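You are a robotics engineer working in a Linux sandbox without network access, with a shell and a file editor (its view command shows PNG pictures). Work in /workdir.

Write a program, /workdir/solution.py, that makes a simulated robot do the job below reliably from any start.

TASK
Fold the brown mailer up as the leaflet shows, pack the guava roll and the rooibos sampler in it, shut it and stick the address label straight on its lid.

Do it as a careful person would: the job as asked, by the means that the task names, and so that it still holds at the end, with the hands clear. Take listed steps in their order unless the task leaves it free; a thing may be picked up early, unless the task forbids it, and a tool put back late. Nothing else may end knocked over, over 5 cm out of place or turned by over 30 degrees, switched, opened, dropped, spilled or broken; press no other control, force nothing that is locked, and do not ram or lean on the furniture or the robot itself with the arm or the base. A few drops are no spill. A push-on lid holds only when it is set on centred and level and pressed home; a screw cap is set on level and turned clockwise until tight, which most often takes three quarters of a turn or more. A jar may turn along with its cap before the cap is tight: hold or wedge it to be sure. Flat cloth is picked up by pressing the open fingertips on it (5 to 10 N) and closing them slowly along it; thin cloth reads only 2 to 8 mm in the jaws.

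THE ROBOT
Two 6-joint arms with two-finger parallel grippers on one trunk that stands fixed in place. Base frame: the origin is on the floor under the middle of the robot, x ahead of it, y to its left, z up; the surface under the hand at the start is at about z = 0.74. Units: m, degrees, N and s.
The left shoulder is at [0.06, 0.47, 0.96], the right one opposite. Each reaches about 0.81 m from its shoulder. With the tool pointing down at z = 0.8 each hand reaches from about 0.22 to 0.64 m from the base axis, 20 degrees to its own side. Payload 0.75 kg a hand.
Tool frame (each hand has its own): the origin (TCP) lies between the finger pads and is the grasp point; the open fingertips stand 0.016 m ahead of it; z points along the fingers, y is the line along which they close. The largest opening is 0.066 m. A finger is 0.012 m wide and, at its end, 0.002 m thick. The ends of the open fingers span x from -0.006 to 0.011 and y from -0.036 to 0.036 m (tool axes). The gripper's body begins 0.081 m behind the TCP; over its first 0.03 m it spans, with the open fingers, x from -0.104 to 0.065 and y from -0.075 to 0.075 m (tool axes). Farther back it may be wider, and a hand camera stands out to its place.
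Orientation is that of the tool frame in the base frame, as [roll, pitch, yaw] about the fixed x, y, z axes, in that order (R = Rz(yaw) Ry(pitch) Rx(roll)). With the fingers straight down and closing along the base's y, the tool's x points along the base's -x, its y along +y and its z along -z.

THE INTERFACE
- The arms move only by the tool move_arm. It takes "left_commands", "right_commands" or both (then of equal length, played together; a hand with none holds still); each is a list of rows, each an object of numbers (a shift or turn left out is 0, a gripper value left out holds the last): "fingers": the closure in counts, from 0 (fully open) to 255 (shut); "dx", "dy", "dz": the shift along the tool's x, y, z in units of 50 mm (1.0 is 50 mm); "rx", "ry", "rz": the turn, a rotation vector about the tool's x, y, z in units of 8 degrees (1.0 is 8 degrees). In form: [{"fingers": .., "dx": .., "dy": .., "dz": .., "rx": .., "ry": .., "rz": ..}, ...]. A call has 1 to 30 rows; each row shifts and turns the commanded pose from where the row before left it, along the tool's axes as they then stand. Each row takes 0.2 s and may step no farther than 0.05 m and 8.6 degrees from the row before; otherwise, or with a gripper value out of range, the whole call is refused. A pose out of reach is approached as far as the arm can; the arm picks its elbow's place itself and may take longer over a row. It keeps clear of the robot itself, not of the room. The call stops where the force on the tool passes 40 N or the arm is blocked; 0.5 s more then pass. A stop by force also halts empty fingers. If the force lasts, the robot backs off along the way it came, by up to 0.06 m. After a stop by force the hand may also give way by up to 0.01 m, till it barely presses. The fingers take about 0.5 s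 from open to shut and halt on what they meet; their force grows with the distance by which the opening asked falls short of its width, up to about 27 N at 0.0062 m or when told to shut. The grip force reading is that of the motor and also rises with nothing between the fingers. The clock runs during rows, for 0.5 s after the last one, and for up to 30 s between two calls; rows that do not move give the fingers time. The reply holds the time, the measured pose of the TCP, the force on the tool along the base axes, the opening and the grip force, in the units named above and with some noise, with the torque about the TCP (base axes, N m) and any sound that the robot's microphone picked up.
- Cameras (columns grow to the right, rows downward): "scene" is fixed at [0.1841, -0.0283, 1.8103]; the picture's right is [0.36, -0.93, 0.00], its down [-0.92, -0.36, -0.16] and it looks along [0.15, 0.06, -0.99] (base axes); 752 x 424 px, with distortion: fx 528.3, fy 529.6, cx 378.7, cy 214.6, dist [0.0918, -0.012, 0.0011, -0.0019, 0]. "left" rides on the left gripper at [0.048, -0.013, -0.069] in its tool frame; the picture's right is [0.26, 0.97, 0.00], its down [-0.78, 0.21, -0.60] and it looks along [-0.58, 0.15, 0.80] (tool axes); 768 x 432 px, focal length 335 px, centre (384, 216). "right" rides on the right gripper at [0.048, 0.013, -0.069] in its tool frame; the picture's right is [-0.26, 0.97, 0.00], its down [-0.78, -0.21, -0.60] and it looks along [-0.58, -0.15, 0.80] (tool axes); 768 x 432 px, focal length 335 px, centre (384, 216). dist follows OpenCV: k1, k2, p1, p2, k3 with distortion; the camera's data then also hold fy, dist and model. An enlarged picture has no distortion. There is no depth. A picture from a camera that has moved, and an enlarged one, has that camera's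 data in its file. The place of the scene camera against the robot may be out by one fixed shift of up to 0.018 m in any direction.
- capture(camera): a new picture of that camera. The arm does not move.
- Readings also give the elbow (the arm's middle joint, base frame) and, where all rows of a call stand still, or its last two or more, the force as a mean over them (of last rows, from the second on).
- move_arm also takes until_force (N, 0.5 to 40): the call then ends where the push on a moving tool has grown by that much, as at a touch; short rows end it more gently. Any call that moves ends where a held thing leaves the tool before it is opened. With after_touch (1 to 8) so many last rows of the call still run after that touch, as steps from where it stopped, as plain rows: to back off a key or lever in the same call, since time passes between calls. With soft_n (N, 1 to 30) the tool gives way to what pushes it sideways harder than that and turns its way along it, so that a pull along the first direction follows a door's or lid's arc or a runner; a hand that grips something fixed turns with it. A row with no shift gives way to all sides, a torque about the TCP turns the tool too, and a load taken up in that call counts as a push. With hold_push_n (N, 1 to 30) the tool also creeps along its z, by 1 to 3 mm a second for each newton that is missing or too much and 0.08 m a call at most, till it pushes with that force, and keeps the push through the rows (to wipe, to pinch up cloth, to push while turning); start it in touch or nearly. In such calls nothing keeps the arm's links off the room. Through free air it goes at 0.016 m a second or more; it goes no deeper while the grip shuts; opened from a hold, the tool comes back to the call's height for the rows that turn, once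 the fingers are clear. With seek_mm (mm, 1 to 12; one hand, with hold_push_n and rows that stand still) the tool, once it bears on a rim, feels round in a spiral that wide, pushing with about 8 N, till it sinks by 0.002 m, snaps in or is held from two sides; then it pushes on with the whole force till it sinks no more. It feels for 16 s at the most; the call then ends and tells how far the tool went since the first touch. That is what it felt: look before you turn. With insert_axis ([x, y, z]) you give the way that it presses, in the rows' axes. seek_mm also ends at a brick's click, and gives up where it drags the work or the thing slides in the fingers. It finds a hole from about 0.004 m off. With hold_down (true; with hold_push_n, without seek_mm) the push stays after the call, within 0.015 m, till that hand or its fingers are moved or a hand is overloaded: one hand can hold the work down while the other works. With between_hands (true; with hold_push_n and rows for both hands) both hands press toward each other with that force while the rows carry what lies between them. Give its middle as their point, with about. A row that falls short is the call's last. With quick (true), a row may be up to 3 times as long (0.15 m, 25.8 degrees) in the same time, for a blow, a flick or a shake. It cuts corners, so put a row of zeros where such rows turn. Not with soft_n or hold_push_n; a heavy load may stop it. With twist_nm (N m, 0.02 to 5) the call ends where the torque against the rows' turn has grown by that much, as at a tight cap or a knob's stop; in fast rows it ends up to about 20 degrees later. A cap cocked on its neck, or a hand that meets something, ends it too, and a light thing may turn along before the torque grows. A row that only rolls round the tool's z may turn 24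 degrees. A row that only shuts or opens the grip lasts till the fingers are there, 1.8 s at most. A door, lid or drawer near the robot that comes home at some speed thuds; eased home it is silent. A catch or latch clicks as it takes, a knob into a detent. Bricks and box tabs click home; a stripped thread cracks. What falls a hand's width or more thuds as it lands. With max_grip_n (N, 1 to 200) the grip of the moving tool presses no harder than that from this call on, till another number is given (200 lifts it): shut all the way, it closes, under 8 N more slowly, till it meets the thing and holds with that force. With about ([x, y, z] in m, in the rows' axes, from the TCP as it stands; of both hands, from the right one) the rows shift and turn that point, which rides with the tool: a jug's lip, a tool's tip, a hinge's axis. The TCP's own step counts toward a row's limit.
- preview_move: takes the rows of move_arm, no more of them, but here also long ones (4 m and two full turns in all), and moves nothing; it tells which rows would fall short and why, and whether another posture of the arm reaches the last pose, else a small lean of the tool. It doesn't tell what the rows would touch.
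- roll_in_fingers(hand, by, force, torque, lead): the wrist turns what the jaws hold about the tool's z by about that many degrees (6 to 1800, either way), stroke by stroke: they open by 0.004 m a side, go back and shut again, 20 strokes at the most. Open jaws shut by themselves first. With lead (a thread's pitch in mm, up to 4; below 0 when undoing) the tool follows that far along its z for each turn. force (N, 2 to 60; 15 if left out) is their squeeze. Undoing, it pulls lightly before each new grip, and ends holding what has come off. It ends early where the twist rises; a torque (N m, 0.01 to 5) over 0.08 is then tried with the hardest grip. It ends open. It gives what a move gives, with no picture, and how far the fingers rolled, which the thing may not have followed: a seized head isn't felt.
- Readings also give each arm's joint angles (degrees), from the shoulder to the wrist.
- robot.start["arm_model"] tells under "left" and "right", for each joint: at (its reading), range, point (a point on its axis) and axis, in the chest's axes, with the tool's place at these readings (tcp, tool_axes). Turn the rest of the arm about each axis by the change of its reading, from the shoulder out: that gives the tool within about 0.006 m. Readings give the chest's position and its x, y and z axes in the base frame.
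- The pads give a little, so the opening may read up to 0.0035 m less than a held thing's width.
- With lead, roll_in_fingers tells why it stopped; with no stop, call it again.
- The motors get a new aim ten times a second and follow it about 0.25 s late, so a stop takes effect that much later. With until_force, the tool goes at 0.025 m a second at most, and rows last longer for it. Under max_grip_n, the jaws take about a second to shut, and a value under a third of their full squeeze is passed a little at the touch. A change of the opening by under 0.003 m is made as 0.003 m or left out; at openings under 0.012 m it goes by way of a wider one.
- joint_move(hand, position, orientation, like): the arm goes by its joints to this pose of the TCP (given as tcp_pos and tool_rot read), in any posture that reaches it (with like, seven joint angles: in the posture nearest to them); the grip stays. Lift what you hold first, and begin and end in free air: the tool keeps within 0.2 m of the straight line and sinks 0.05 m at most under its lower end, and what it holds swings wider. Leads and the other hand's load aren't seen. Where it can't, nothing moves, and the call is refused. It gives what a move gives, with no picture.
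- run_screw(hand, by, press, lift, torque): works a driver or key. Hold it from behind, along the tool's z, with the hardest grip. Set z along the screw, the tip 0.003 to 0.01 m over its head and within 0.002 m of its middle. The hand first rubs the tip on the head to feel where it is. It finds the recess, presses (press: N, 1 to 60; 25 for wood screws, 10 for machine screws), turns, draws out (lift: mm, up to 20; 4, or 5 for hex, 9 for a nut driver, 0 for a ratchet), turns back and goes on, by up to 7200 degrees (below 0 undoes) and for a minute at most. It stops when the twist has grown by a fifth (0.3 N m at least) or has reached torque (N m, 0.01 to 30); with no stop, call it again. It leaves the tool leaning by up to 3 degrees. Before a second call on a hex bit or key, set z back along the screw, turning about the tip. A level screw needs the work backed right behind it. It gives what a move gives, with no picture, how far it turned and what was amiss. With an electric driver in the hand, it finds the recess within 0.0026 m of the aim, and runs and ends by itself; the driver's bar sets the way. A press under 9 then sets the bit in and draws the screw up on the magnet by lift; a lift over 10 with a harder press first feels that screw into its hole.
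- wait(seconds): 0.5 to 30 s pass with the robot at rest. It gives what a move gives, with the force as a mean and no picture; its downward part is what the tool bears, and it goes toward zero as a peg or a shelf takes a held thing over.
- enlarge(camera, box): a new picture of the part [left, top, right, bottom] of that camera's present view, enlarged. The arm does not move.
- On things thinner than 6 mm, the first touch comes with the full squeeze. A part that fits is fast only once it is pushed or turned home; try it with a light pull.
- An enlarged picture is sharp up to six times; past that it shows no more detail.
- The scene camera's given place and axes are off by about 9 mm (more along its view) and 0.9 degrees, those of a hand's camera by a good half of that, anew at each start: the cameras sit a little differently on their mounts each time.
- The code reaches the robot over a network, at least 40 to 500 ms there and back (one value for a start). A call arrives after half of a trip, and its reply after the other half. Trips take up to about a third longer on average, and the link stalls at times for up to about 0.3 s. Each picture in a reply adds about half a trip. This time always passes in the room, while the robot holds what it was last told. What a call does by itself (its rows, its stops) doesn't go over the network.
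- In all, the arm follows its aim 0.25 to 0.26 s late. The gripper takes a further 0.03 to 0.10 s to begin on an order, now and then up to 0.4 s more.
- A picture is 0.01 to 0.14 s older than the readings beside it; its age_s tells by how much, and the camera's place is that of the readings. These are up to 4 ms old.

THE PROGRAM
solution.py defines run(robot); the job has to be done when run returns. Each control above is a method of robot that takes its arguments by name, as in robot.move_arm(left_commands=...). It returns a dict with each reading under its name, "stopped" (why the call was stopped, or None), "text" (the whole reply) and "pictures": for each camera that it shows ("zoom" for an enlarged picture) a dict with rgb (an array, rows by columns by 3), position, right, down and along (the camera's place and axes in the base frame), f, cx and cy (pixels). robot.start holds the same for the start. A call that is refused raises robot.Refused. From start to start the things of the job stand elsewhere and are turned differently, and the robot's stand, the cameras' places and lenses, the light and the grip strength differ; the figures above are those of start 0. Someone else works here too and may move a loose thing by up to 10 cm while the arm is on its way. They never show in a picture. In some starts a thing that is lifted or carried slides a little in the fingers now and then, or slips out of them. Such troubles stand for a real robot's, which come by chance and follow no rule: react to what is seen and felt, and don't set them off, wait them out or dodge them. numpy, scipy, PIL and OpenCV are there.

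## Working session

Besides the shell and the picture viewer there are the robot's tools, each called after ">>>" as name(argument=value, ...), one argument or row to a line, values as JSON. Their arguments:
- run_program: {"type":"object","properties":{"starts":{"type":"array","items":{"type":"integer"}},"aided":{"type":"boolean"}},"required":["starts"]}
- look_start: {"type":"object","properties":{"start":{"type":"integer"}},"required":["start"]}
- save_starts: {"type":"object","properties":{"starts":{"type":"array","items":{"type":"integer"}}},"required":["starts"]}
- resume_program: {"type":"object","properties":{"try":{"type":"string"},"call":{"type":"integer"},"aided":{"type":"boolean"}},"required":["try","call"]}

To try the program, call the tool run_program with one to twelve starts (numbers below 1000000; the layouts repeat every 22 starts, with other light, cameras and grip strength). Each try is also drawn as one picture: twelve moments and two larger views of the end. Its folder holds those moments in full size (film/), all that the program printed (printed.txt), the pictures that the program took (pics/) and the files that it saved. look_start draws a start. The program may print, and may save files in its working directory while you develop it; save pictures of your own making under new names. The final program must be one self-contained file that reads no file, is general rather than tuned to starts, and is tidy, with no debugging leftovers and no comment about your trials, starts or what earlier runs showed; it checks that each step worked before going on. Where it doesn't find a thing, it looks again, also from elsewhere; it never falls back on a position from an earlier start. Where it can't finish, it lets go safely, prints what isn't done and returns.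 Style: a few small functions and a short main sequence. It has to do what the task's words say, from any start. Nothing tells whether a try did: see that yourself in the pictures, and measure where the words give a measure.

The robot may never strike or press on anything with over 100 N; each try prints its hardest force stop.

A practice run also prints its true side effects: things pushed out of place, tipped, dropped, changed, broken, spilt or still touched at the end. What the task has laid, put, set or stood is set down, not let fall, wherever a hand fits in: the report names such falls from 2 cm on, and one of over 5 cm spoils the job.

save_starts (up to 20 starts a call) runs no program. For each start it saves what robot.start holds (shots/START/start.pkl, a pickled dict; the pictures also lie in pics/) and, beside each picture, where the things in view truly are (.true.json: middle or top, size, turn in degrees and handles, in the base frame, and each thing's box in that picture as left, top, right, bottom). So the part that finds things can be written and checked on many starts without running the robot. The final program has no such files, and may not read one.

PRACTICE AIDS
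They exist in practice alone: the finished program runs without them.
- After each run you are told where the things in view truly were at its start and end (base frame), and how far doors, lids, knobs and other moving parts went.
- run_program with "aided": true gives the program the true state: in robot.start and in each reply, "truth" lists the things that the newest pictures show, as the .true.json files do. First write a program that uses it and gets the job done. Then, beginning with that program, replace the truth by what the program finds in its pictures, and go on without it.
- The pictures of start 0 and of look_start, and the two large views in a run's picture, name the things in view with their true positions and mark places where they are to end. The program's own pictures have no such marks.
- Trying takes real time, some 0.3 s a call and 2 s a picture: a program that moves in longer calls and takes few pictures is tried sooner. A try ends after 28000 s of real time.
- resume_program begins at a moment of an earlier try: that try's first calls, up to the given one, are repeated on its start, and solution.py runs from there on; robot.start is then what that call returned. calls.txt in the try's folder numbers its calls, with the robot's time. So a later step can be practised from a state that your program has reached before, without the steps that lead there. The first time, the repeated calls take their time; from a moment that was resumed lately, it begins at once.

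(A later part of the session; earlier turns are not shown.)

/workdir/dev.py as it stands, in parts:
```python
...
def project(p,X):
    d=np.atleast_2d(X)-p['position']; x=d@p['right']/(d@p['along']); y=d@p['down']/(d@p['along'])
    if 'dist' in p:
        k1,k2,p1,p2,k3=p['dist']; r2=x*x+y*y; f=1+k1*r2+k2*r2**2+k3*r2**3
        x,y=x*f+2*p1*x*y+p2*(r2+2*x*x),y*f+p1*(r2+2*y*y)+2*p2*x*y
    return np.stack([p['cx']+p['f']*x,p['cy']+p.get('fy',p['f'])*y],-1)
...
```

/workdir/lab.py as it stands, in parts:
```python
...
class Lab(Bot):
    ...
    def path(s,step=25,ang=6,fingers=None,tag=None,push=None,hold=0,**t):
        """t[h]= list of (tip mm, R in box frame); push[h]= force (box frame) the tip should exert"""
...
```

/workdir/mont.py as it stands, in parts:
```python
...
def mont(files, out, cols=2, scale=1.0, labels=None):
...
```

```bash
cd /workdir; cat model.py calib1.py calib2.py calib3.py mont.py plot.py; cat runs/029_start21/solution.py; cat runs/030_start21/solution.py
```

```text
import numpy as np, cv2
from scipy.spatial.transform import Rotation as Rot
from scipy.ndimage import map_coordinates
from dev import project, rot
def mirror(h): return h+[(-a,b) for a,b in h[::-1]]
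HALF=[(0,-105.5),(6,-107),(10,-111),(11,-115.8),(91,-115.8),(91,-113.5),(120,-112),(143,-98),(143,-64),(139,-60.3),(100,-60.3),(100,-58.2),(153.7,-58.2),(153.7,-54.2),(217.3,-51.3),(217.3,-40),(220.3,-38.5),(220.3,-21),(217.3,-19.5),
 (217.3,19.5),(220.3,21),(220.3,38.5),(217.3,40),(217.3,51.3),(153.7,54.2),(153.7,58.2),(100,58.2),(100,60.3),(139,60.3),(143,64),(143,98),(120,112),(91,113.5),(91,116),(84,117),(94,120),(103,126),(113,135.5),(122.5,148.5),(132.3,165),(132.3,201.5),(83.3,218.8),(83.3,225.5),(77.5,225.5),(77.5,256.5),(75.8,264.8),(71.1,271.9),(64,276.6),(55.5,278.3),(0,278.3)]
OUT=np.array(mirror(HALF))/1000
SLOTS=[np.array([(su*84.4,sv*18),(su*84.4,sv*41.8),(su*89.2,sv*41.8),(su*89.2,sv*18)][::su*sv])/1000 for su in(1,-1) for sv in(1,-1)]
def samples(poly,step):
    P=[];N=[]
    for a,b in zip(poly,np.roll(poly,-1,0)):
        L=np.linalg.norm(b-a)
        if L<0.004: continue
        n=max(1,int(L/step)); t=(b-a)/L
        for k in range(n): P.append(a+(b-a)*(k+.5)/n); N.append([t[1],-t[0]])
    return np.array(P),np.array(N)
def brownness(rgb):
    f=cv2.GaussianBlur(rgb.astype(np.float32),(0,0),0.7)
    return (f[...,0]-f[...,2])/(f.sum(-1)+30), f.sum(-1)/3
def moved(p,x,pivot):
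    R=Rot.from_rotvec(x[3:]).as_matrix(); q=dict(p)
    q['position']=pivot+R@(p['position']-pivot)+x[:3]
    for k in('right','down','along'): q[k]=R@p[k]
    return q
def fit_cam(p,c,yaw,ranges=(30,20,12,8,5,3,3),draw=None):
    """camera pose from flat blank at c (top surface centre)"""
    B,V=brownness(p['rgb'])
    P,N=samples(OUT,0.005); k=~((abs(P[:,1])>0.057)&(abs(P[:,1])<0.0612)&(abs(P[:,0])<0.14)); P,N=P[k],N[k]
    n0=len(P)
    for s in SLOTS:
        a,b=samples(s,0.004); P=np.vstack([P,a]); N=np.vstack([N,b])
    M=rot([0,0,1],yaw); X0=c+P@M[:,:2].T; N3=N@M[:,:2].T
    p=dict(p)
    for rg in ranges:
        X=X0.copy(); X[:,2]-=0.003*(np.sum((p['position']-X)*N3,1)>0)
        q=project(p,X); n=project(p,X+N3*0.001)-q; t=project(p,X+np.cross([0,0,1],N3)*0.001)-q
        t/=np.linalg.norm(t,axis=1)[:,None]; n-=t*np.sum(n*t,1)[:,None]; n/=np.linalg.norm(n,axis=1)[:,None]
        s=np.arange(-rg,rg+.1,0.5); S=q[:,None]+s[None,:,None]*n[:,None]
        b=map_coordinates(B,[S[...,1]-.5,S[...,0]-.5],order=1,cval=np.nan); v=map_coordinates(V,[S[...,1]-.5,S[...,0]-.5],order=1,cval=0)
        g=b[:,:-4]-b[:,4:]; g=np.where((np.minimum(v[:,:-4],v[:,4:])>60)&(b[:,4:]<0.04)&(b[:,:-4]>0.04),g,0); g=np.nan_to_num(g)
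        j=g.argmax(1); ok=(g.max(1)>0.05)&((X-p['position'])@p['along']>0.03)
        if rg>6: ok[n0:]=False
        w=np.where(abs(np.arange(g.shape[1])-j[:,None])<=3,np.maximum(g,0)**2,0); off=(w*s[2:-2]).sum(1)/(w.sum(1)+1e-12)
        tgt=q+off[:,None]*n
        for it in range(3):
            q=project(p,X); r=np.sum((tgt-q)*n,1)[ok]
            J=np.stack([np.sum((project(moved(p,e*1e-5,p['position']),X)-q)*n,1)[ok]/1e-5 for e in np.eye(6)],1)
            W=1/(1+(r/(rg/4))**2)
            x=np.linalg.solve(J.T@(J*W[:,None])+np.diag([1e4]*3+[1e3]*3),J.T@(W*r))
            p=moved(p,x,p['position'])
    if draw is not None:
        im=p['rgb'][...,::-1].copy()
        for a,o in zip(project(p,X),ok): cv2.circle(im,(int(a[0]),int(a[1])),1,(0,255,0) if o else (0,0,255),-1)
        draw.append(im)
    return p,ok.sum(),np.median(abs(r))
def cam_R(p): return np.stack([p['right'],p['down'],p['along']],1)
# kinematics
SH={'left':np.array([0.06,0.47,0.96]),'right':np.array([0.06,-0.47,0.96])}
L1=np.hypot(0.3,0.05955); L2=0.3; L3=0.1997
def ik(h,p,R):
    w=p-R[:,2]*L3-SH[h]; az=np.arctan2(w[1],w[0]); r=np.hypot(w[0],w[1]); d=np.linalg.norm(w)
    if d>L1+L2: return None
    el=np.arctan2(w[2],r); a1=el+np.arccos((L1*L1+d*d-L2*L2)/(2*L1*d)); a2=el-np.arccos((L2*L2+d*d-L1*L1)/(2*L2*d))
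    e=np.array([np.cos(az),np.sin(az),0]); f=e*np.cos(a2)+[0,0,np.sin(a2)]; side=np.array([-e[1],e[0],0]); up=np.cross(f,side)
    z=R[:,2]; q5=np.arccos(np.clip(z@f,-1,1)); q4=np.arctan2(z@side,-z@up)
    ax=np.cross(f,z); ax/=np.linalg.norm(ax); q6=np.arctan2(np.cross(ax,R[:,1])@z,ax@R[:,1])
    return np.degrees([az,np.pi/2-a1-np.arctan2(0.05955,0.3),np.pi/2-np.arctan2(0.05955,0.3)*0-(np.pi/2-(a1-a2))+np.arctan2(0.05955,0.3),q4,q5,q6]),d
from dev import *
from model import *
import warnings; warnings.simplefilter('ignore')
def true_pose(tr):
    ref={'':(0,0),' back wall':(0,86.1),' front wall':(0,-86.1),' lid':(0,170.6),' tuck flap':(0,251.2)}
    for s,n in((1,'right'),(-1,'left')):
        ref.update({f' {n} outer wall':(s*123,0),f' {n} wall top':(s*155.8,0),f' {n} inner wall':(s*188.1,0),f' {n} back ear':(s*114.9,84.6),f' {n} front ear':(s*114.8,-84.6),f' {n} lid wing':(s*103.9,171.3)})
    A=[];B=[]
    for k,v in ref.items():
        t=thing(tr,'brown mailer'+k)
        if t: A.append(np.array(v)/1000); B.append(t['centre'][:2])
    A=np.array(A)@[1,1j];B=np.array(B)@[1,1j]
    z=np.sum((B-B.mean())*np.conj(A-A.mean())); z/=abs(z); c=B.mean()-z*A.mean()
    return np.array([c.real,c.imag,0.743]),np.degrees(np.angle(z))
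if __name__=='__main__':
  for run in('005_start21','005_start16'):
    S=pickle.load(open(f'runs/{run}/shots.pkl','rb'))
    tr=sum([s['truth'] for s in S],[]); c,yaw=true_pose(tr); print(c,yaw)
    out=[]
    for s in S[1:]:
        p=s['pic']; h=s['cam']
        q,n,e=fit_cam(p,c,yaw,ranges=(45,35,30,20,12,8,5,3,3))
        dR=cam_R(q)@cam_R(p).T; tp,tR=pose(s['r'],h); tip=q['position']+dR@(tp-p['position'])
        print(h[0],n,round(e,2),np.round(Rot.from_matrix(dR).as_rotvec(degrees=True),1),np.round((tip-tp)*1000,0),'cmd',np.round((tp-s['tag'][1])*1000,0),np.round(Rot.from_matrix(tR@s['tag'][2].T).as_rotvec(degrees=True),1)) if run=='005_start21' and len(out)%3==0 else 0
        out.append(dict(h=h,n=n,e=e,q=np.array(s['r'][h+'_joint angles']),q0=s['tag'][0],tp=tp,tR=tR,cp=p['position'],cR=cam_R(p),fp=q['position'],fR=cam_R(q),cmd=s['tag'][1:],F=s['r'][h+'_mean force']))
    pickle.dump(out,open(f'runs/{run}/fits.pkl','wb'))
from dev import *
from model import *
from scipy.optimize import least_squares
np.set_printoptions(suppress=True,linewidth=200,precision=2)
def fk(h,q):
    """q: 6 readings deg -> joint points, axes, tcp, R"""
    sg=1 if h=='right' else -1
    az=sg*q[0]; R=rot([0,0,1],az); pts=[SH[h]]; ax=[np.array([0,0,1.])*sg]
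    p=SH[h]; pts.append(p); ax.append(R[:,1]); R=R@rot([0,1,0],q[1]); p=p+R@[0.05955,0,0.3]
    pts.append(p); ax.append(R[:,1]); R=R@rot([0,1,0],q[2]-90); 
    pts.append(p); ax.append(R[:,0]*sg); R=R@rot([1,0,0],sg*q[3]); p=p+R@[0.3,0,0]
    pts.append(p); ax.append(R[:,1]); R=R@rot([0,1,0],q[4])
    pts.append(p); ax.append(R[:,0]*sg); R=R@rot([1,0,0],sg*q[5]); t=p+R@[0.1997,0,0]
    return np.array(pts),np.array(ax),t,R@np.array([[0,0,1],[0,1,0],[-1,0,0]])
def grav(h,q):
    pts,ax,t,R=fk(h,q); z=R[:,2]
    ms=[(1,0.79,(pts[1]+pts[2])/2),(2,0.32,pts[2]+(pts[4]-pts[2])*0.35),(3,0.41,pts[2]+(pts[4]-pts[2])*0.83),(4,0.115,pts[4]+z*0.047),(5,0.6,pts[4]+z*0.11-R[:,0]*0.025)]
    return np.array([sum(np.cross(c-pts[j],[0,0,-9.81*m])@ax[j] for k,m,c in ms if k>=j) for j in range(6)])
if __name__=='__main__':
  for run in('005_start21','005_start16'):
   F=pickle.load(open(f'runs/{run}/fits.pkl','rb'))
   for h in('right','left'):
    D=[f for f in F if f['h']==h and f['n']>70 and f['e']<0.45]
    for f in D: 
        f['q6']=f['q'][[0,1,3,4,5,6]]; f['dq']=np.sign(f['q6']-f['q0'][[0,1,3,4,5,6]]); f['k']=fk(h,f['q6']); f['g']=grav(h,f['q6'])
    print(run,h,len(D),'fk err',np.abs([f['k'][2]-f['tp'] for f in D]).max()*1000,max(Rot.from_matrix(f['k'][3]@f['tR'].T).magnitude()*57.3 for f in D))
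    def design(f,parts):
        pts,ax,t,R=f['k']; c=f['cp']; Jc=np.vstack([np.cross(ax,c-pts).T,ax.T])*np.pi/180
        cols=[]
        for p in parts:
            if p=='he': cols+= [np.vstack([R*1e-3,np.zeros((3,3))]),np.vstack([np.zeros((3,3)),R*np.pi/180])]
            if p=='off': cols.append(Jc)
            if p=='sag': cols.append(Jc*f['g'])
            if p=='sgn': cols.append(Jc*np.tanh(f['g']/0.05))
            if p=='dir': cols.append(Jc*f['dq'])
            if p=='gain': cols.append(Jc*(f['q6']-np.mean([g['q6'] for g in D],0))/57.3)
            if p=='bt': cols.append(np.vstack([np.eye(3)*1e-3,np.zeros((3,3))]))
            if p=='br': cols.append(np.vstack([np.cross(np.eye(3),c-t).T,np.eye(3)])*np.pi/180)
        return np.hstack(cols)
    W=np.array([1000]*3+[57.3*4]*3)
    for parts in(['he','bt','br'],['he','off'],['he','off','bt'],['he','off','bt','sag'],['he','off','bt','dir'],['he','off','bt','gain'],['he','off','bt','sgn'],['he','off','bt','sag','dir','gain']):
        A=np.vstack([design(f,parts)*W[:,None] for f in D]); y=np.hstack([np.r_[f['fp']-f['cp'],Rot.from_matrix(f['fR']@f['cR'].T).as_rotvec()]*W for f in D])
        x=np.linalg.solve(A.T@A+np.eye(A.shape[1])*0.01,A.T@y); r=(y-A@x).reshape(-1,6)
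        print('  ',parts,'rms mm',r[:,:3].std(0),'deg',r[:,3:].std(0)/4, x if len(parts) in(2,7) else '')
from calib2 import *
def fitarm(F,h,tips=None):
    D=[f for f in F if f['h']==h and f['n']>70 and f['e']<0.45]
    cp=np.mean([f['tR'].T@(f['cp']-f['tp']) for f in D],0); cR=Rot.from_matrix([f['tR'].T@f['cR'] for f in D]).mean().as_matrix()
    def parts(x): return cp+x[:3]*1e-3, Rot.from_rotvec(x[3:6],degrees=True).as_matrix()@cR, x[6:12], x[12:15]*1e-3
    def res(x):
        p,R,d,bt=parts(x); r=[]
        for f in D:
            _,_,t,T=fk(h,f['q'][[0,1,3,4,5,6]]+d)
            r+=[(t+bt+T@p-f['fp'])*1000,Rot.from_matrix(T@R@f['fR'].T).as_rotvec(degrees=True)*4]
        if tips is not None:
            cam=dict(position=p,right=R[:,0],down=R[:,1],along=R[:,2],f=335.3,cx=384,cy=216)
            r.append((project(cam,TIPS)-tips).ravel()*3)
        return np.hstack(r+[x[:3]/5,x[3:6]/0.5,x[6:12]/2,x[12:]/2])
    s=least_squares(res,np.zeros(15)); return parts(s.x),s
TIPS=np.array([[0.006,-0.033,0.016],[-0.006,-0.033,0.016],[0.006,0.033,0.016],[-0.006,0.033,0.016]])
if __name__=='__main__':
    F=pickle.load(open('runs/005_start21/fits.pkl','rb'))
    T={'right':np.array([(285,194),(297.5,217.5),(501,142),(502.5,171.5)]),'left':np.array([(283.5,122),(281.5,155.5),(514,177),(498.3,203.5)])}
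    out={}
    for h in T:
        (p,R,d,bt),s=fitarm(F,h); print(h,s.x,np.sqrt(np.mean(s.fun**2)))
        for (a,b),y in zip(T[h],[-.033,-.033,.033,.033]):
            ray=R@[(a-384)/335.3,(b-216)/335.3,1]; print((p+ray*(y-p[1])/ray[1])*1000)
        out[h]=(p,R,d,bt)
    pickle.dump(out,open('cal21.pkl','wb'))
import cv2, numpy as np, sys
def mont(files, out, cols=2, scale=1.0, labels=None):
    ims=[cv2.imread(f) if isinstance(f,str) else f for f in files]
    h=max(i.shape[0] for i in ims); w=max(i.shape[1] for i in ims)
    rows=(len(ims)+cols-1)//cols
    M=np.zeros((rows*h,cols*w,3),np.uint8)
    for k,i in enumerate(ims):
        i=i.copy()
        if labels is not None:
            cv2.putText(i,str(labels[k]),(5,20),0,0.6,(0,0,255),2)
        M[(k//cols)*h:(k//cols)*h+i.shape[0],(k%cols)*w:(k%cols)*w+i.shape[1]]=i
    if scale!=1: M=cv2.resize(M,None,fx=scale,fy=scale,interpolation=cv2.INTER_AREA if scale<1 else cv2.INTER_CUBIC)
    cv2.imwrite(out,M)
if __name__=="__main__":
    mont(sys.argv[4:],sys.argv[1],int(sys.argv[2]),float(sys.argv[3]),[f.split('/')[-1] for f in sys.argv[4:]])
import numpy as np, cv2
def panel(series,title='',w=260,h=220,line=False):
    im=np.full((h,w,3),255,np.uint8)
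    xs=np.hstack([s[0] for s in series]); ys=np.hstack([s[1] for s in series])
    x0,x1,y0,y1=xs.min(),xs.max()+1e-9,ys.min(),ys.max()+1e-9
    f=lambda x,y:(int(10+(x-x0)/(x1-x0)*(w-20)),int(h-20-(y-y0)/(y1-y0)*(h-40)))
    cv2.line(im,f(0,y0),f(0,y1),(200,200,200)); cv2.line(im,f(x0,0),f(x1,0),(200,200,200))
    C=[(0,0,255),(255,0,0),(0,160,0),(0,160,220),(160,0,160),(0,0,0)]
    for k,s in enumerate(series):
        P=[f(x,y) for x,y in zip(*s)]
        for p in P: cv2.circle(im,p,2,C[k%6],-1)
        if line: cv2.polylines(im,[np.array(P)],False,C[k%6])
    cv2.putText(im,f'{title} y {y0:.2f}..{y1:.2f}',(2,12),0,0.4,(0,0,0)); cv2.putText(im,f'x {x0:.2f}..{x1:.2f}',(2,h-4),0,0.4,(0,0,0))
    cv2.rectangle(im,(0,0),(w-1,h-1),(0,0,0)); return im
import sys; sys.path.insert(0,'/workdir')
from lab import *
def wing_pose(wall,lam,gam,s=70,d=25):
    w,l,g=np.radians([wall,lam,gam]); es=A(0,np.cos(l),np.sin(l)); n=A(0,-np.sin(l),np.cos(l)); dd=A(-np.cos(g),0,0)+n*np.sin(g)
    return A(-82.3,56.6+59*np.cos(w),1.5+59*np.sin(w))+es*s+dd*d, frame(-dd,-es)
def run(robot):
    b=Lab(robot,pickle.load(open('/workdir/cal21.pkl','rb')))
    RH=nat(130,25); b.grip('right',255)
    R1=nat(150,30); b.path(right=([20,185,100],R1),left=([-145,180,100],scoop(0,8,1)[0]))
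    b.zoom((-50,100,40),450)
    press(b,'right',(20,185),R1,4.5); relocate(b)
    edge_lift(b,'left',(-82.3,185),A(-1,0,0),50,1,1.5)
    R,b.off['left']=scoop(0,52,1); H=A(-82.3,185,1.5); o=A(-1,0,0)
    b.path(left=[(arc(H,o,15,68),R),(arc(H,o,4,62),R)],fingers=0)
    b.path(left=(arc(H,o,2,42),R),step=6,tag='under')
    b.path(left=[(arc(H,o,t,r),R) for t,r in((15,40),(28,36),(36,24))],step=6,tag='up')
    b.zoom((-50,100,40),450)
    b.off['left']=TIP
    p,R=wing_pose(0,0,38); b.path(left=(p,R),fingers=255,step=11,hold=2,tag='pinch'); print(b.r['left_opening'])
    if b.r['left_opening']<.001: return
    b.path(right=[([20,185,30],R1),([20,-30,30],RH)]); press(b,'right',(20,-30),RH,4); relocate(b)
    for w,l,g in((15,15,35),(35,30,30),(60,50,25),(90,70,10),(120,85,0),(140,90,0),(155,95,0),(165,100,0)):
        b.path(left=wing_pose(w,l,g),tag=f'{w} {l} {g}',step=12); 
        if w in(90,165): b.zoom((-50,60,40),450); print(b.r['left_opening'])
    b.r=robot.wait(seconds=8); b.say('wait')
    b.path(left=[wing_pose(w,l,0) for w,l in((140,90),(115,80),(90,60))],tag='back')
    b.grip('left',150); p,R=wing_pose(90,60,0,d=80); b.path(left=(p,R),tag='out',hold=3)
    b.zoom((-50,60,40),450)
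    b.save()
import sys; sys.path.insert(0,'/workdir')
from lab import *
def run(robot):
    b=Lab(robot,pickle.load(open('/workdir/cal21.pkl','rb')))
    for x,f in(([0,0,-1],0),([0,-1,0],0),([0,0,-1],255)):
        R=frame([1,0,0],x); b.path(left=([-20,-20,150],R),right=([330,-50,280],nat(180,0)),fingers=f,hold=3)
        b.zoom((-130,-20,150),400); b.shots[-1]['true']=b.true('left')
    b.save()
```

View /workdir/start0/pics/000_scene.png

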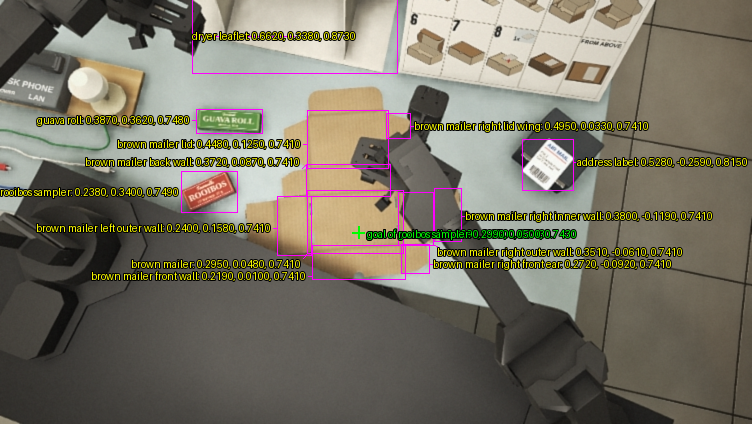

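```bash
cd /workdir; cat > v/hand.py <<'E'
import sys; sys.path.insert(0,'/workdir')
from dev import *; from mont import mont
S=pickle.load(open('runs/030_start21/shots.pkl','rb'))
def box(x,y,z): return np.array([(a,b,c) for a in x for b in y for c in z],float)
def parts(op):
    o=op/2
    P=[np.array([(x,s*(o+y),15.5) for x in(-1,9) for y in(0,2)]+[(x,s*(o+y),-65) for x in(-27,28) for y in(0,28)],float) for s in(1,-1)]
    P+=[box((-35,35),(-max(52,o+42),max(52,o+42)),(-65,-111)),box((30,65),(-31,5),(-52,-90)),box((-104,-55),(-25,25),(-81,-130)),box((-35,35),(-35,35),(-111,-230))]
    return P
ims=[]
for s,op in zip(S,(66,66,0)):
    p=s['pic']; t,R=s['true']; im=np.ascontiguousarray(p['rgb'][...,::-1])
    im=(255*(im/255.)**0.6).astype(np.uint8)
    tip=project(p,t+R@np.array([4.2,0,15.5])/1000)
    for P in parts(op):
        q=project(p,t+P@R.T/1000); cv2.polylines(im,[cv2.convexHull(q.astype(np.int32))],True,(0,255,0),1)
    ims.append(im)
mont(ims,'v/hand.png',2,1)
E
python v/hand.py
```

```text
(no output)
```

View /workdir/v/hand.png

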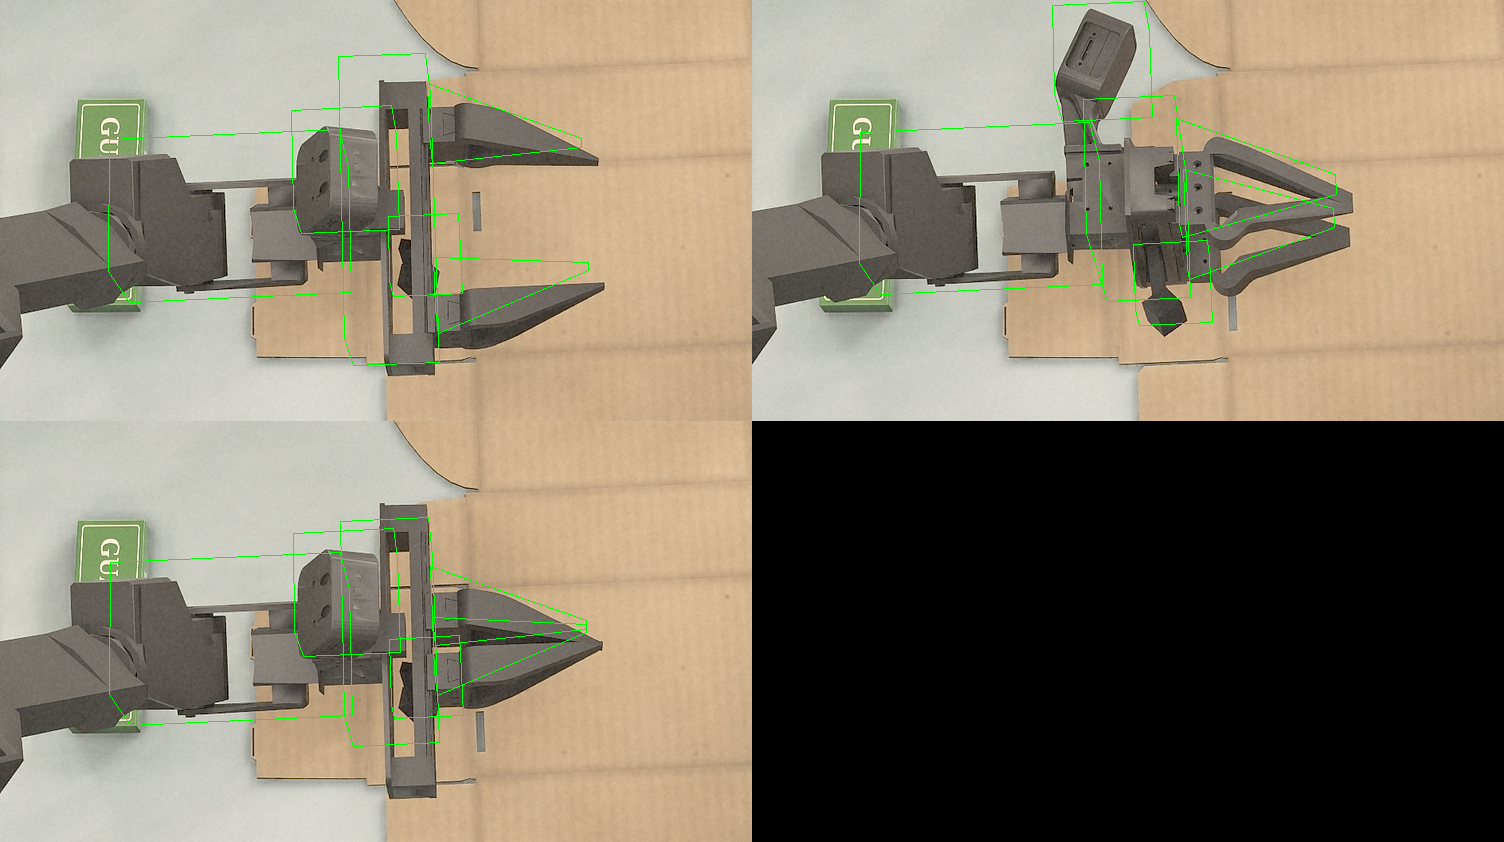

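```bash
cd /workdir
python - <<'E'
import pickle,numpy as np
for s in (0,5,11,21,44):
    r=pickle.load(open(f'shots/{s}/start.pkl','rb'))
    m=r['arm_model']['left']
    print(s,r['chest position'],m['joints'][1] if isinstance(m,dict) and 'joints' in m else str(m)[:300])
print(list(r.keys()))
E
tail -5 runs/029_start21/calls.txt | cut -c1-200; cat runs/029_start21/printed.txt | cut -c1-200 | tail -22; cat shots/21/pics/*scene.true.json | tr -d ' \n' | cut -c1-2500
```

```text
0 [-0.0, 0.0, 0.9602] {'at': [13.58, 2.03, 0.0, 91.51, 0.01, 87.18, 13.47], 'range': [[-175.0, 175.0], [-104.0, 70.0], [0.0, 0.0], [2.0, 178.0], [-175.0, 175.0], [-105.0, 126.0], [-175.0, 175.0]], 'point': [[0.06, 0.47, -0.048], [0.06, 0.47, 0.0], [0.06, 0.47, 0.0], [0.1282, 0.4535, 0.2977], [0.3222, 0.4066, 0.2854], [0.
5 [0.0, 0.0001, 0.9602] {'at': [62.26, 30.46, 0.0, 44.37, -0.01, 106.05, 62.23], 'range': [[-175.0, 175.0], [-104.0, 70.0], [0.0, 0.0], [2.0, 178.0], [-175.0, 175.0], [-105.0, 126.0], [-175.0, 175.0]], 'point': [[0.06, 0.47, -0.0481], [0.06, 0.47, 0.0], [0.06, 0.47, 0.0], [0.1547, 0.29, 0.2284], [0.2445, 0.1191, 0.2808], [
11 [-0.0001, -0.0001, 0.9601] {'at': [51.75, 16.47, 0.0, 69.67, 0.06, 94.72, 51.67], 'range': [[-175.0, 175.0], [-104.0, 70.0], [0.0, 0.0], [2.0, 178.0], [-175.0, 175.0], [-105.0, 126.0], [-175.0, 175.0]], 'point': [[0.06, 0.47, -0.0481], [0.06, 0.47, 0.0], [0.06, 0.47, 0.0], [0.148, 0.3584, 0.2708], [0.2716, 0.2017, 0.2843], [0
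21 [0.0001, -0.0002, 0.9599] {'at': [31.76, 6.39, 0.0, 82.91, -0.01, 91.48, 31.68], 'range': [[-175.0, 175.0], [-104.0, 70.0], [0.0, 0.0], [2.0, 178.0], [-175.0, 175.0], [-105.0, 126.0], [-175.0, 175.0]], 'point': [[0.06, 0.47, -0.048], [0.06, 0.47, 0.0], [0.06, 0.47, 0.0], [0.1387, 0.4213, 0.2915], [0.3088, 0.316, 0.2939], [0.
44 [-0.0, 0.0, 0.9601] {'at': [14.61, 7.0, 0.0, 98.33, 0.0, 75.32, 14.5], 'range': [[-175.0, 175.0], [-104.0, 70.0], [0.0, 0.0], [2.0, 178.0], [-175.0, 175.0], [-105.0, 126.0], [-175.0, 175.0]], 'point': [[0.06, 0.47, -0.0481], [0.06, 0.47, 0.0], [0.06, 0.47, 0.0], [0.1525, 0.4459, 0.2905], [0.3392, 0.3972, 0.2376], [0.43
['stopped', 'text', 'time', 'left_tcp_pos', 'left_tool_rot', 'left_wrist_force', 'left_torque', 'left_opening', 'left_gripper_force', 'left_joint angles', 'left_elbow', 'right_tcp_pos', 'right_tool_rot', 'right_wrist_force', 'right_torque', 'right_opening', 'right_gripper_force', 'right_joint angles', 'right_elbow', 'chest position', 'chest axes', 'pictures', 'arm_model']
31 49.0 s wait
32 51.2 s move_arm
33 52.2 s move_arm
34 54.1 s move_arm
35 54.2 s enlarge
edge -2.3 lift r -3.8 th 44 {'LLidG': 8} -> {'LLidG': 8}
[19] under l [-125.1  186.2    3.1] F[ -7. -14.   6.] [-1.  1.  2.] y-92 t0 LLidG=8
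[21] up l [-106.8  186.5   12.3] F[ -9. -15.   4.] [-1.  1.  2.] y-92 t0 LLidG=29
[23] pinch l [-104.5  190.    22.1] F[-4. -0. 10.] [-1.  2.  2.] y-93 t0 LLidG=38
0.0019
[30] 15 15 35 l [-106.2  180.8   43.5] F[  4.  17. -11.] [1. 1. 1.] y-94 t0 LLidG=36 bW=7 Lid=4
[32] 35 30 30 l [-108.1  163.1   76.2] F[  4.  17. -11.] [1. 1. 2.] y-94 t0 LLidG=32 bW=24 Lid=6
[34] 60 50 25 l [-110.2  127.1  110.7] F[  4.  15. -10.] [1. 1. 2.] y-94 t0 LLidG=28 bW=50 Lid=2
[35] 90 70 10 l [-113.4   86.2  127.2] F[-1.  7.  5.] [1. 1. 1.] y-94 t0 LLidG=14 fW=1 bW=74 Lid=-1
0.0022
[37] 120 85 0 l [-114.7   50.8  129.7] F[-7.  8. 10.] [1. 1. 1.] y-94 t0 LLidG=5 fW=1 bW=94 Lid=-4
[38] 140 90 0 l [-115.1   31.7  127.2] F[-13.   6.  18.] [1. 1. 1.] y-94 t0 LLidG=5 fW=1 bW=105 Lid=-8
[39] 155 95 0 l [-114.8   23.2  124.8] F[-13.   8.  27.] [1. 1. 1.] y-94 t0 LLidG=8 fW=1 bW=109 Lid=-10
[40] 165 100 0 l [-114.5   21.   124.2] F[-15.   7.  30.] [1. 1. 1.] y-94 t0 LLidG=11 fW=1 bW=109 Lid=-9
0.0024
[49] wait [1. 1. 1.] y-94 t0 LLidG=12 fW=1 bW=109 Lid=-9
[51] back l [-112.5  102.5  121.8] F[-5. -8.  4.] [1. 1. 2.] y-94 t0 LLidG=4 fW=1 bW=76 Lid=-12 Tuck=-1
[54] out l [-161.8   94.6  122.3] F[  3.  11. -10.] [1. 1. 1.] y-94 t0 fW=1 LLidG=20 bW=59
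{"time_s":0.0,"things":[{"name":"brownmailer","centre":[0.325,-0.013,0.741],"size":[0.186,0.113,0.003],"yaw":-91.0,"tilt":0,"foot_top_z":[0.74,0.743],"box":[359,228,433,274]},{"name":"guavaroll","centre":[0.374,0.287,0.748],"size":[0.125,0.04,0.017],"yaw":177.0,"tilt":0,"foot_top_z":[0.74,0.757],"box":[268,215,287,263]},{"name":"brownmailerinside","top":[0.329,-0.013,0.743],"size":[0.142,0.086],"yaw":-91.0},{"name":"rooibossampler","centre":[0.407,0.42,0.749],"size":[0.095,0.046,0.018],"yaw":110.0,"tilt":0,"foot_top_z":[0.74,0.758],"box":[206,215,247,246]},{"name":"addresslabel","centre":[0.282,-0.319,0.815],"size":[0.06,0.082,0.0],"yaw":-119.0,"tilt":0,"foot_top_z":[0.814,0.816],"box":[505,235,538,272]},{"name":"brownmailerrightouterwall","centre":[0.322,-0.136,0.741],"moves":"turns","axis":[-1.0,0.02,0.0],"pivot":[0.323,-0.106,0.741],"now":-0.0,"shut_open":[90.0,0.0],"box":[429,226,456,270]},{"name":"brownmailerbackwall","centre":[0.411,-0.015,0.741],"moves":"turns","axis":[-0.02,-1.0,0.0],"pivot":[0.382,-0.014,0.741],"now":-0.0,"shut_open":[90.0,0.0],"box":[359,207,429,231]},{"name":"brownmailerrightbackear","centre":[0.407,-0.13,0.741],"handles":[[0.403,-0.149,0.741]],"moves":"turns","axis":[-1.0,0.02,0.0],"pivot":[0.41,-0.105,0.741],"now":0.0,"shut_open":[90.0,0.0],"box":[427,207,448,227]},{"name":"brownmailerrightwalltop","centre":[0.322,-0.169,0.741],"moves":"turns","axis":[-1.0,0.02,0.0],"pivot":[0.322,-0.165,0.741],"now":0.0,"shut_open":[90.0,0.0],"box":[452,228,459,268]},{"name":"brownmailerfrontwall","centre":[0.239,-0.011,0.741],"moves":"turns","axis":[0.02,1.0,0.0],"pivot":[0.269,-0.012,0.741],"now":0.0,"shut_open":[90.0,0.0],"box":[361,270,434,296]},{"name":"brownmailerrightfrontear","centre":[0.238,-0.126,0.741],"handles":[[0.241,-0.145,0.741]],"moves":"turns","axis":[-1.0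,0.02,0.0],"pivot":[0.236,-0.101,0.741],"now":-0.0,"shut_open":[90.0,0.0],"box":[432,270,454,292]},{"name":"brownmailerrightinnerwall","centre":[0.321,-0.201,0.741],"handles":[[0.32,-0.222,0.741]],"moves":"turns","axis":[-1.0,0.02,0.0],"pivot":[0.321,-0.172,0.741],"now":0.0,"shut_open":[90.0,0.0],"box":[455,228,481,268]},{"name":"brownmailerrightlidwing","centre":[0.494,-0.12,0.741],"handles":[[0.505,-0.141,0.741]],"moves":"turns","axis":[-1.0,0.02,0.0],"pivot":[0.492,-0.099,0.741],"now":0.0,"shut_open":[90.0,0.0]},{"name":"brownmailerlid","centre":[0.496,-0.017,0.741],"moves":"turns","axis":[-0.02,-1.0,0.0],"pivot":[0.441,-0.016,0.741],"now":-0.0,"shut_open":[90.0,0.0],"bo
```

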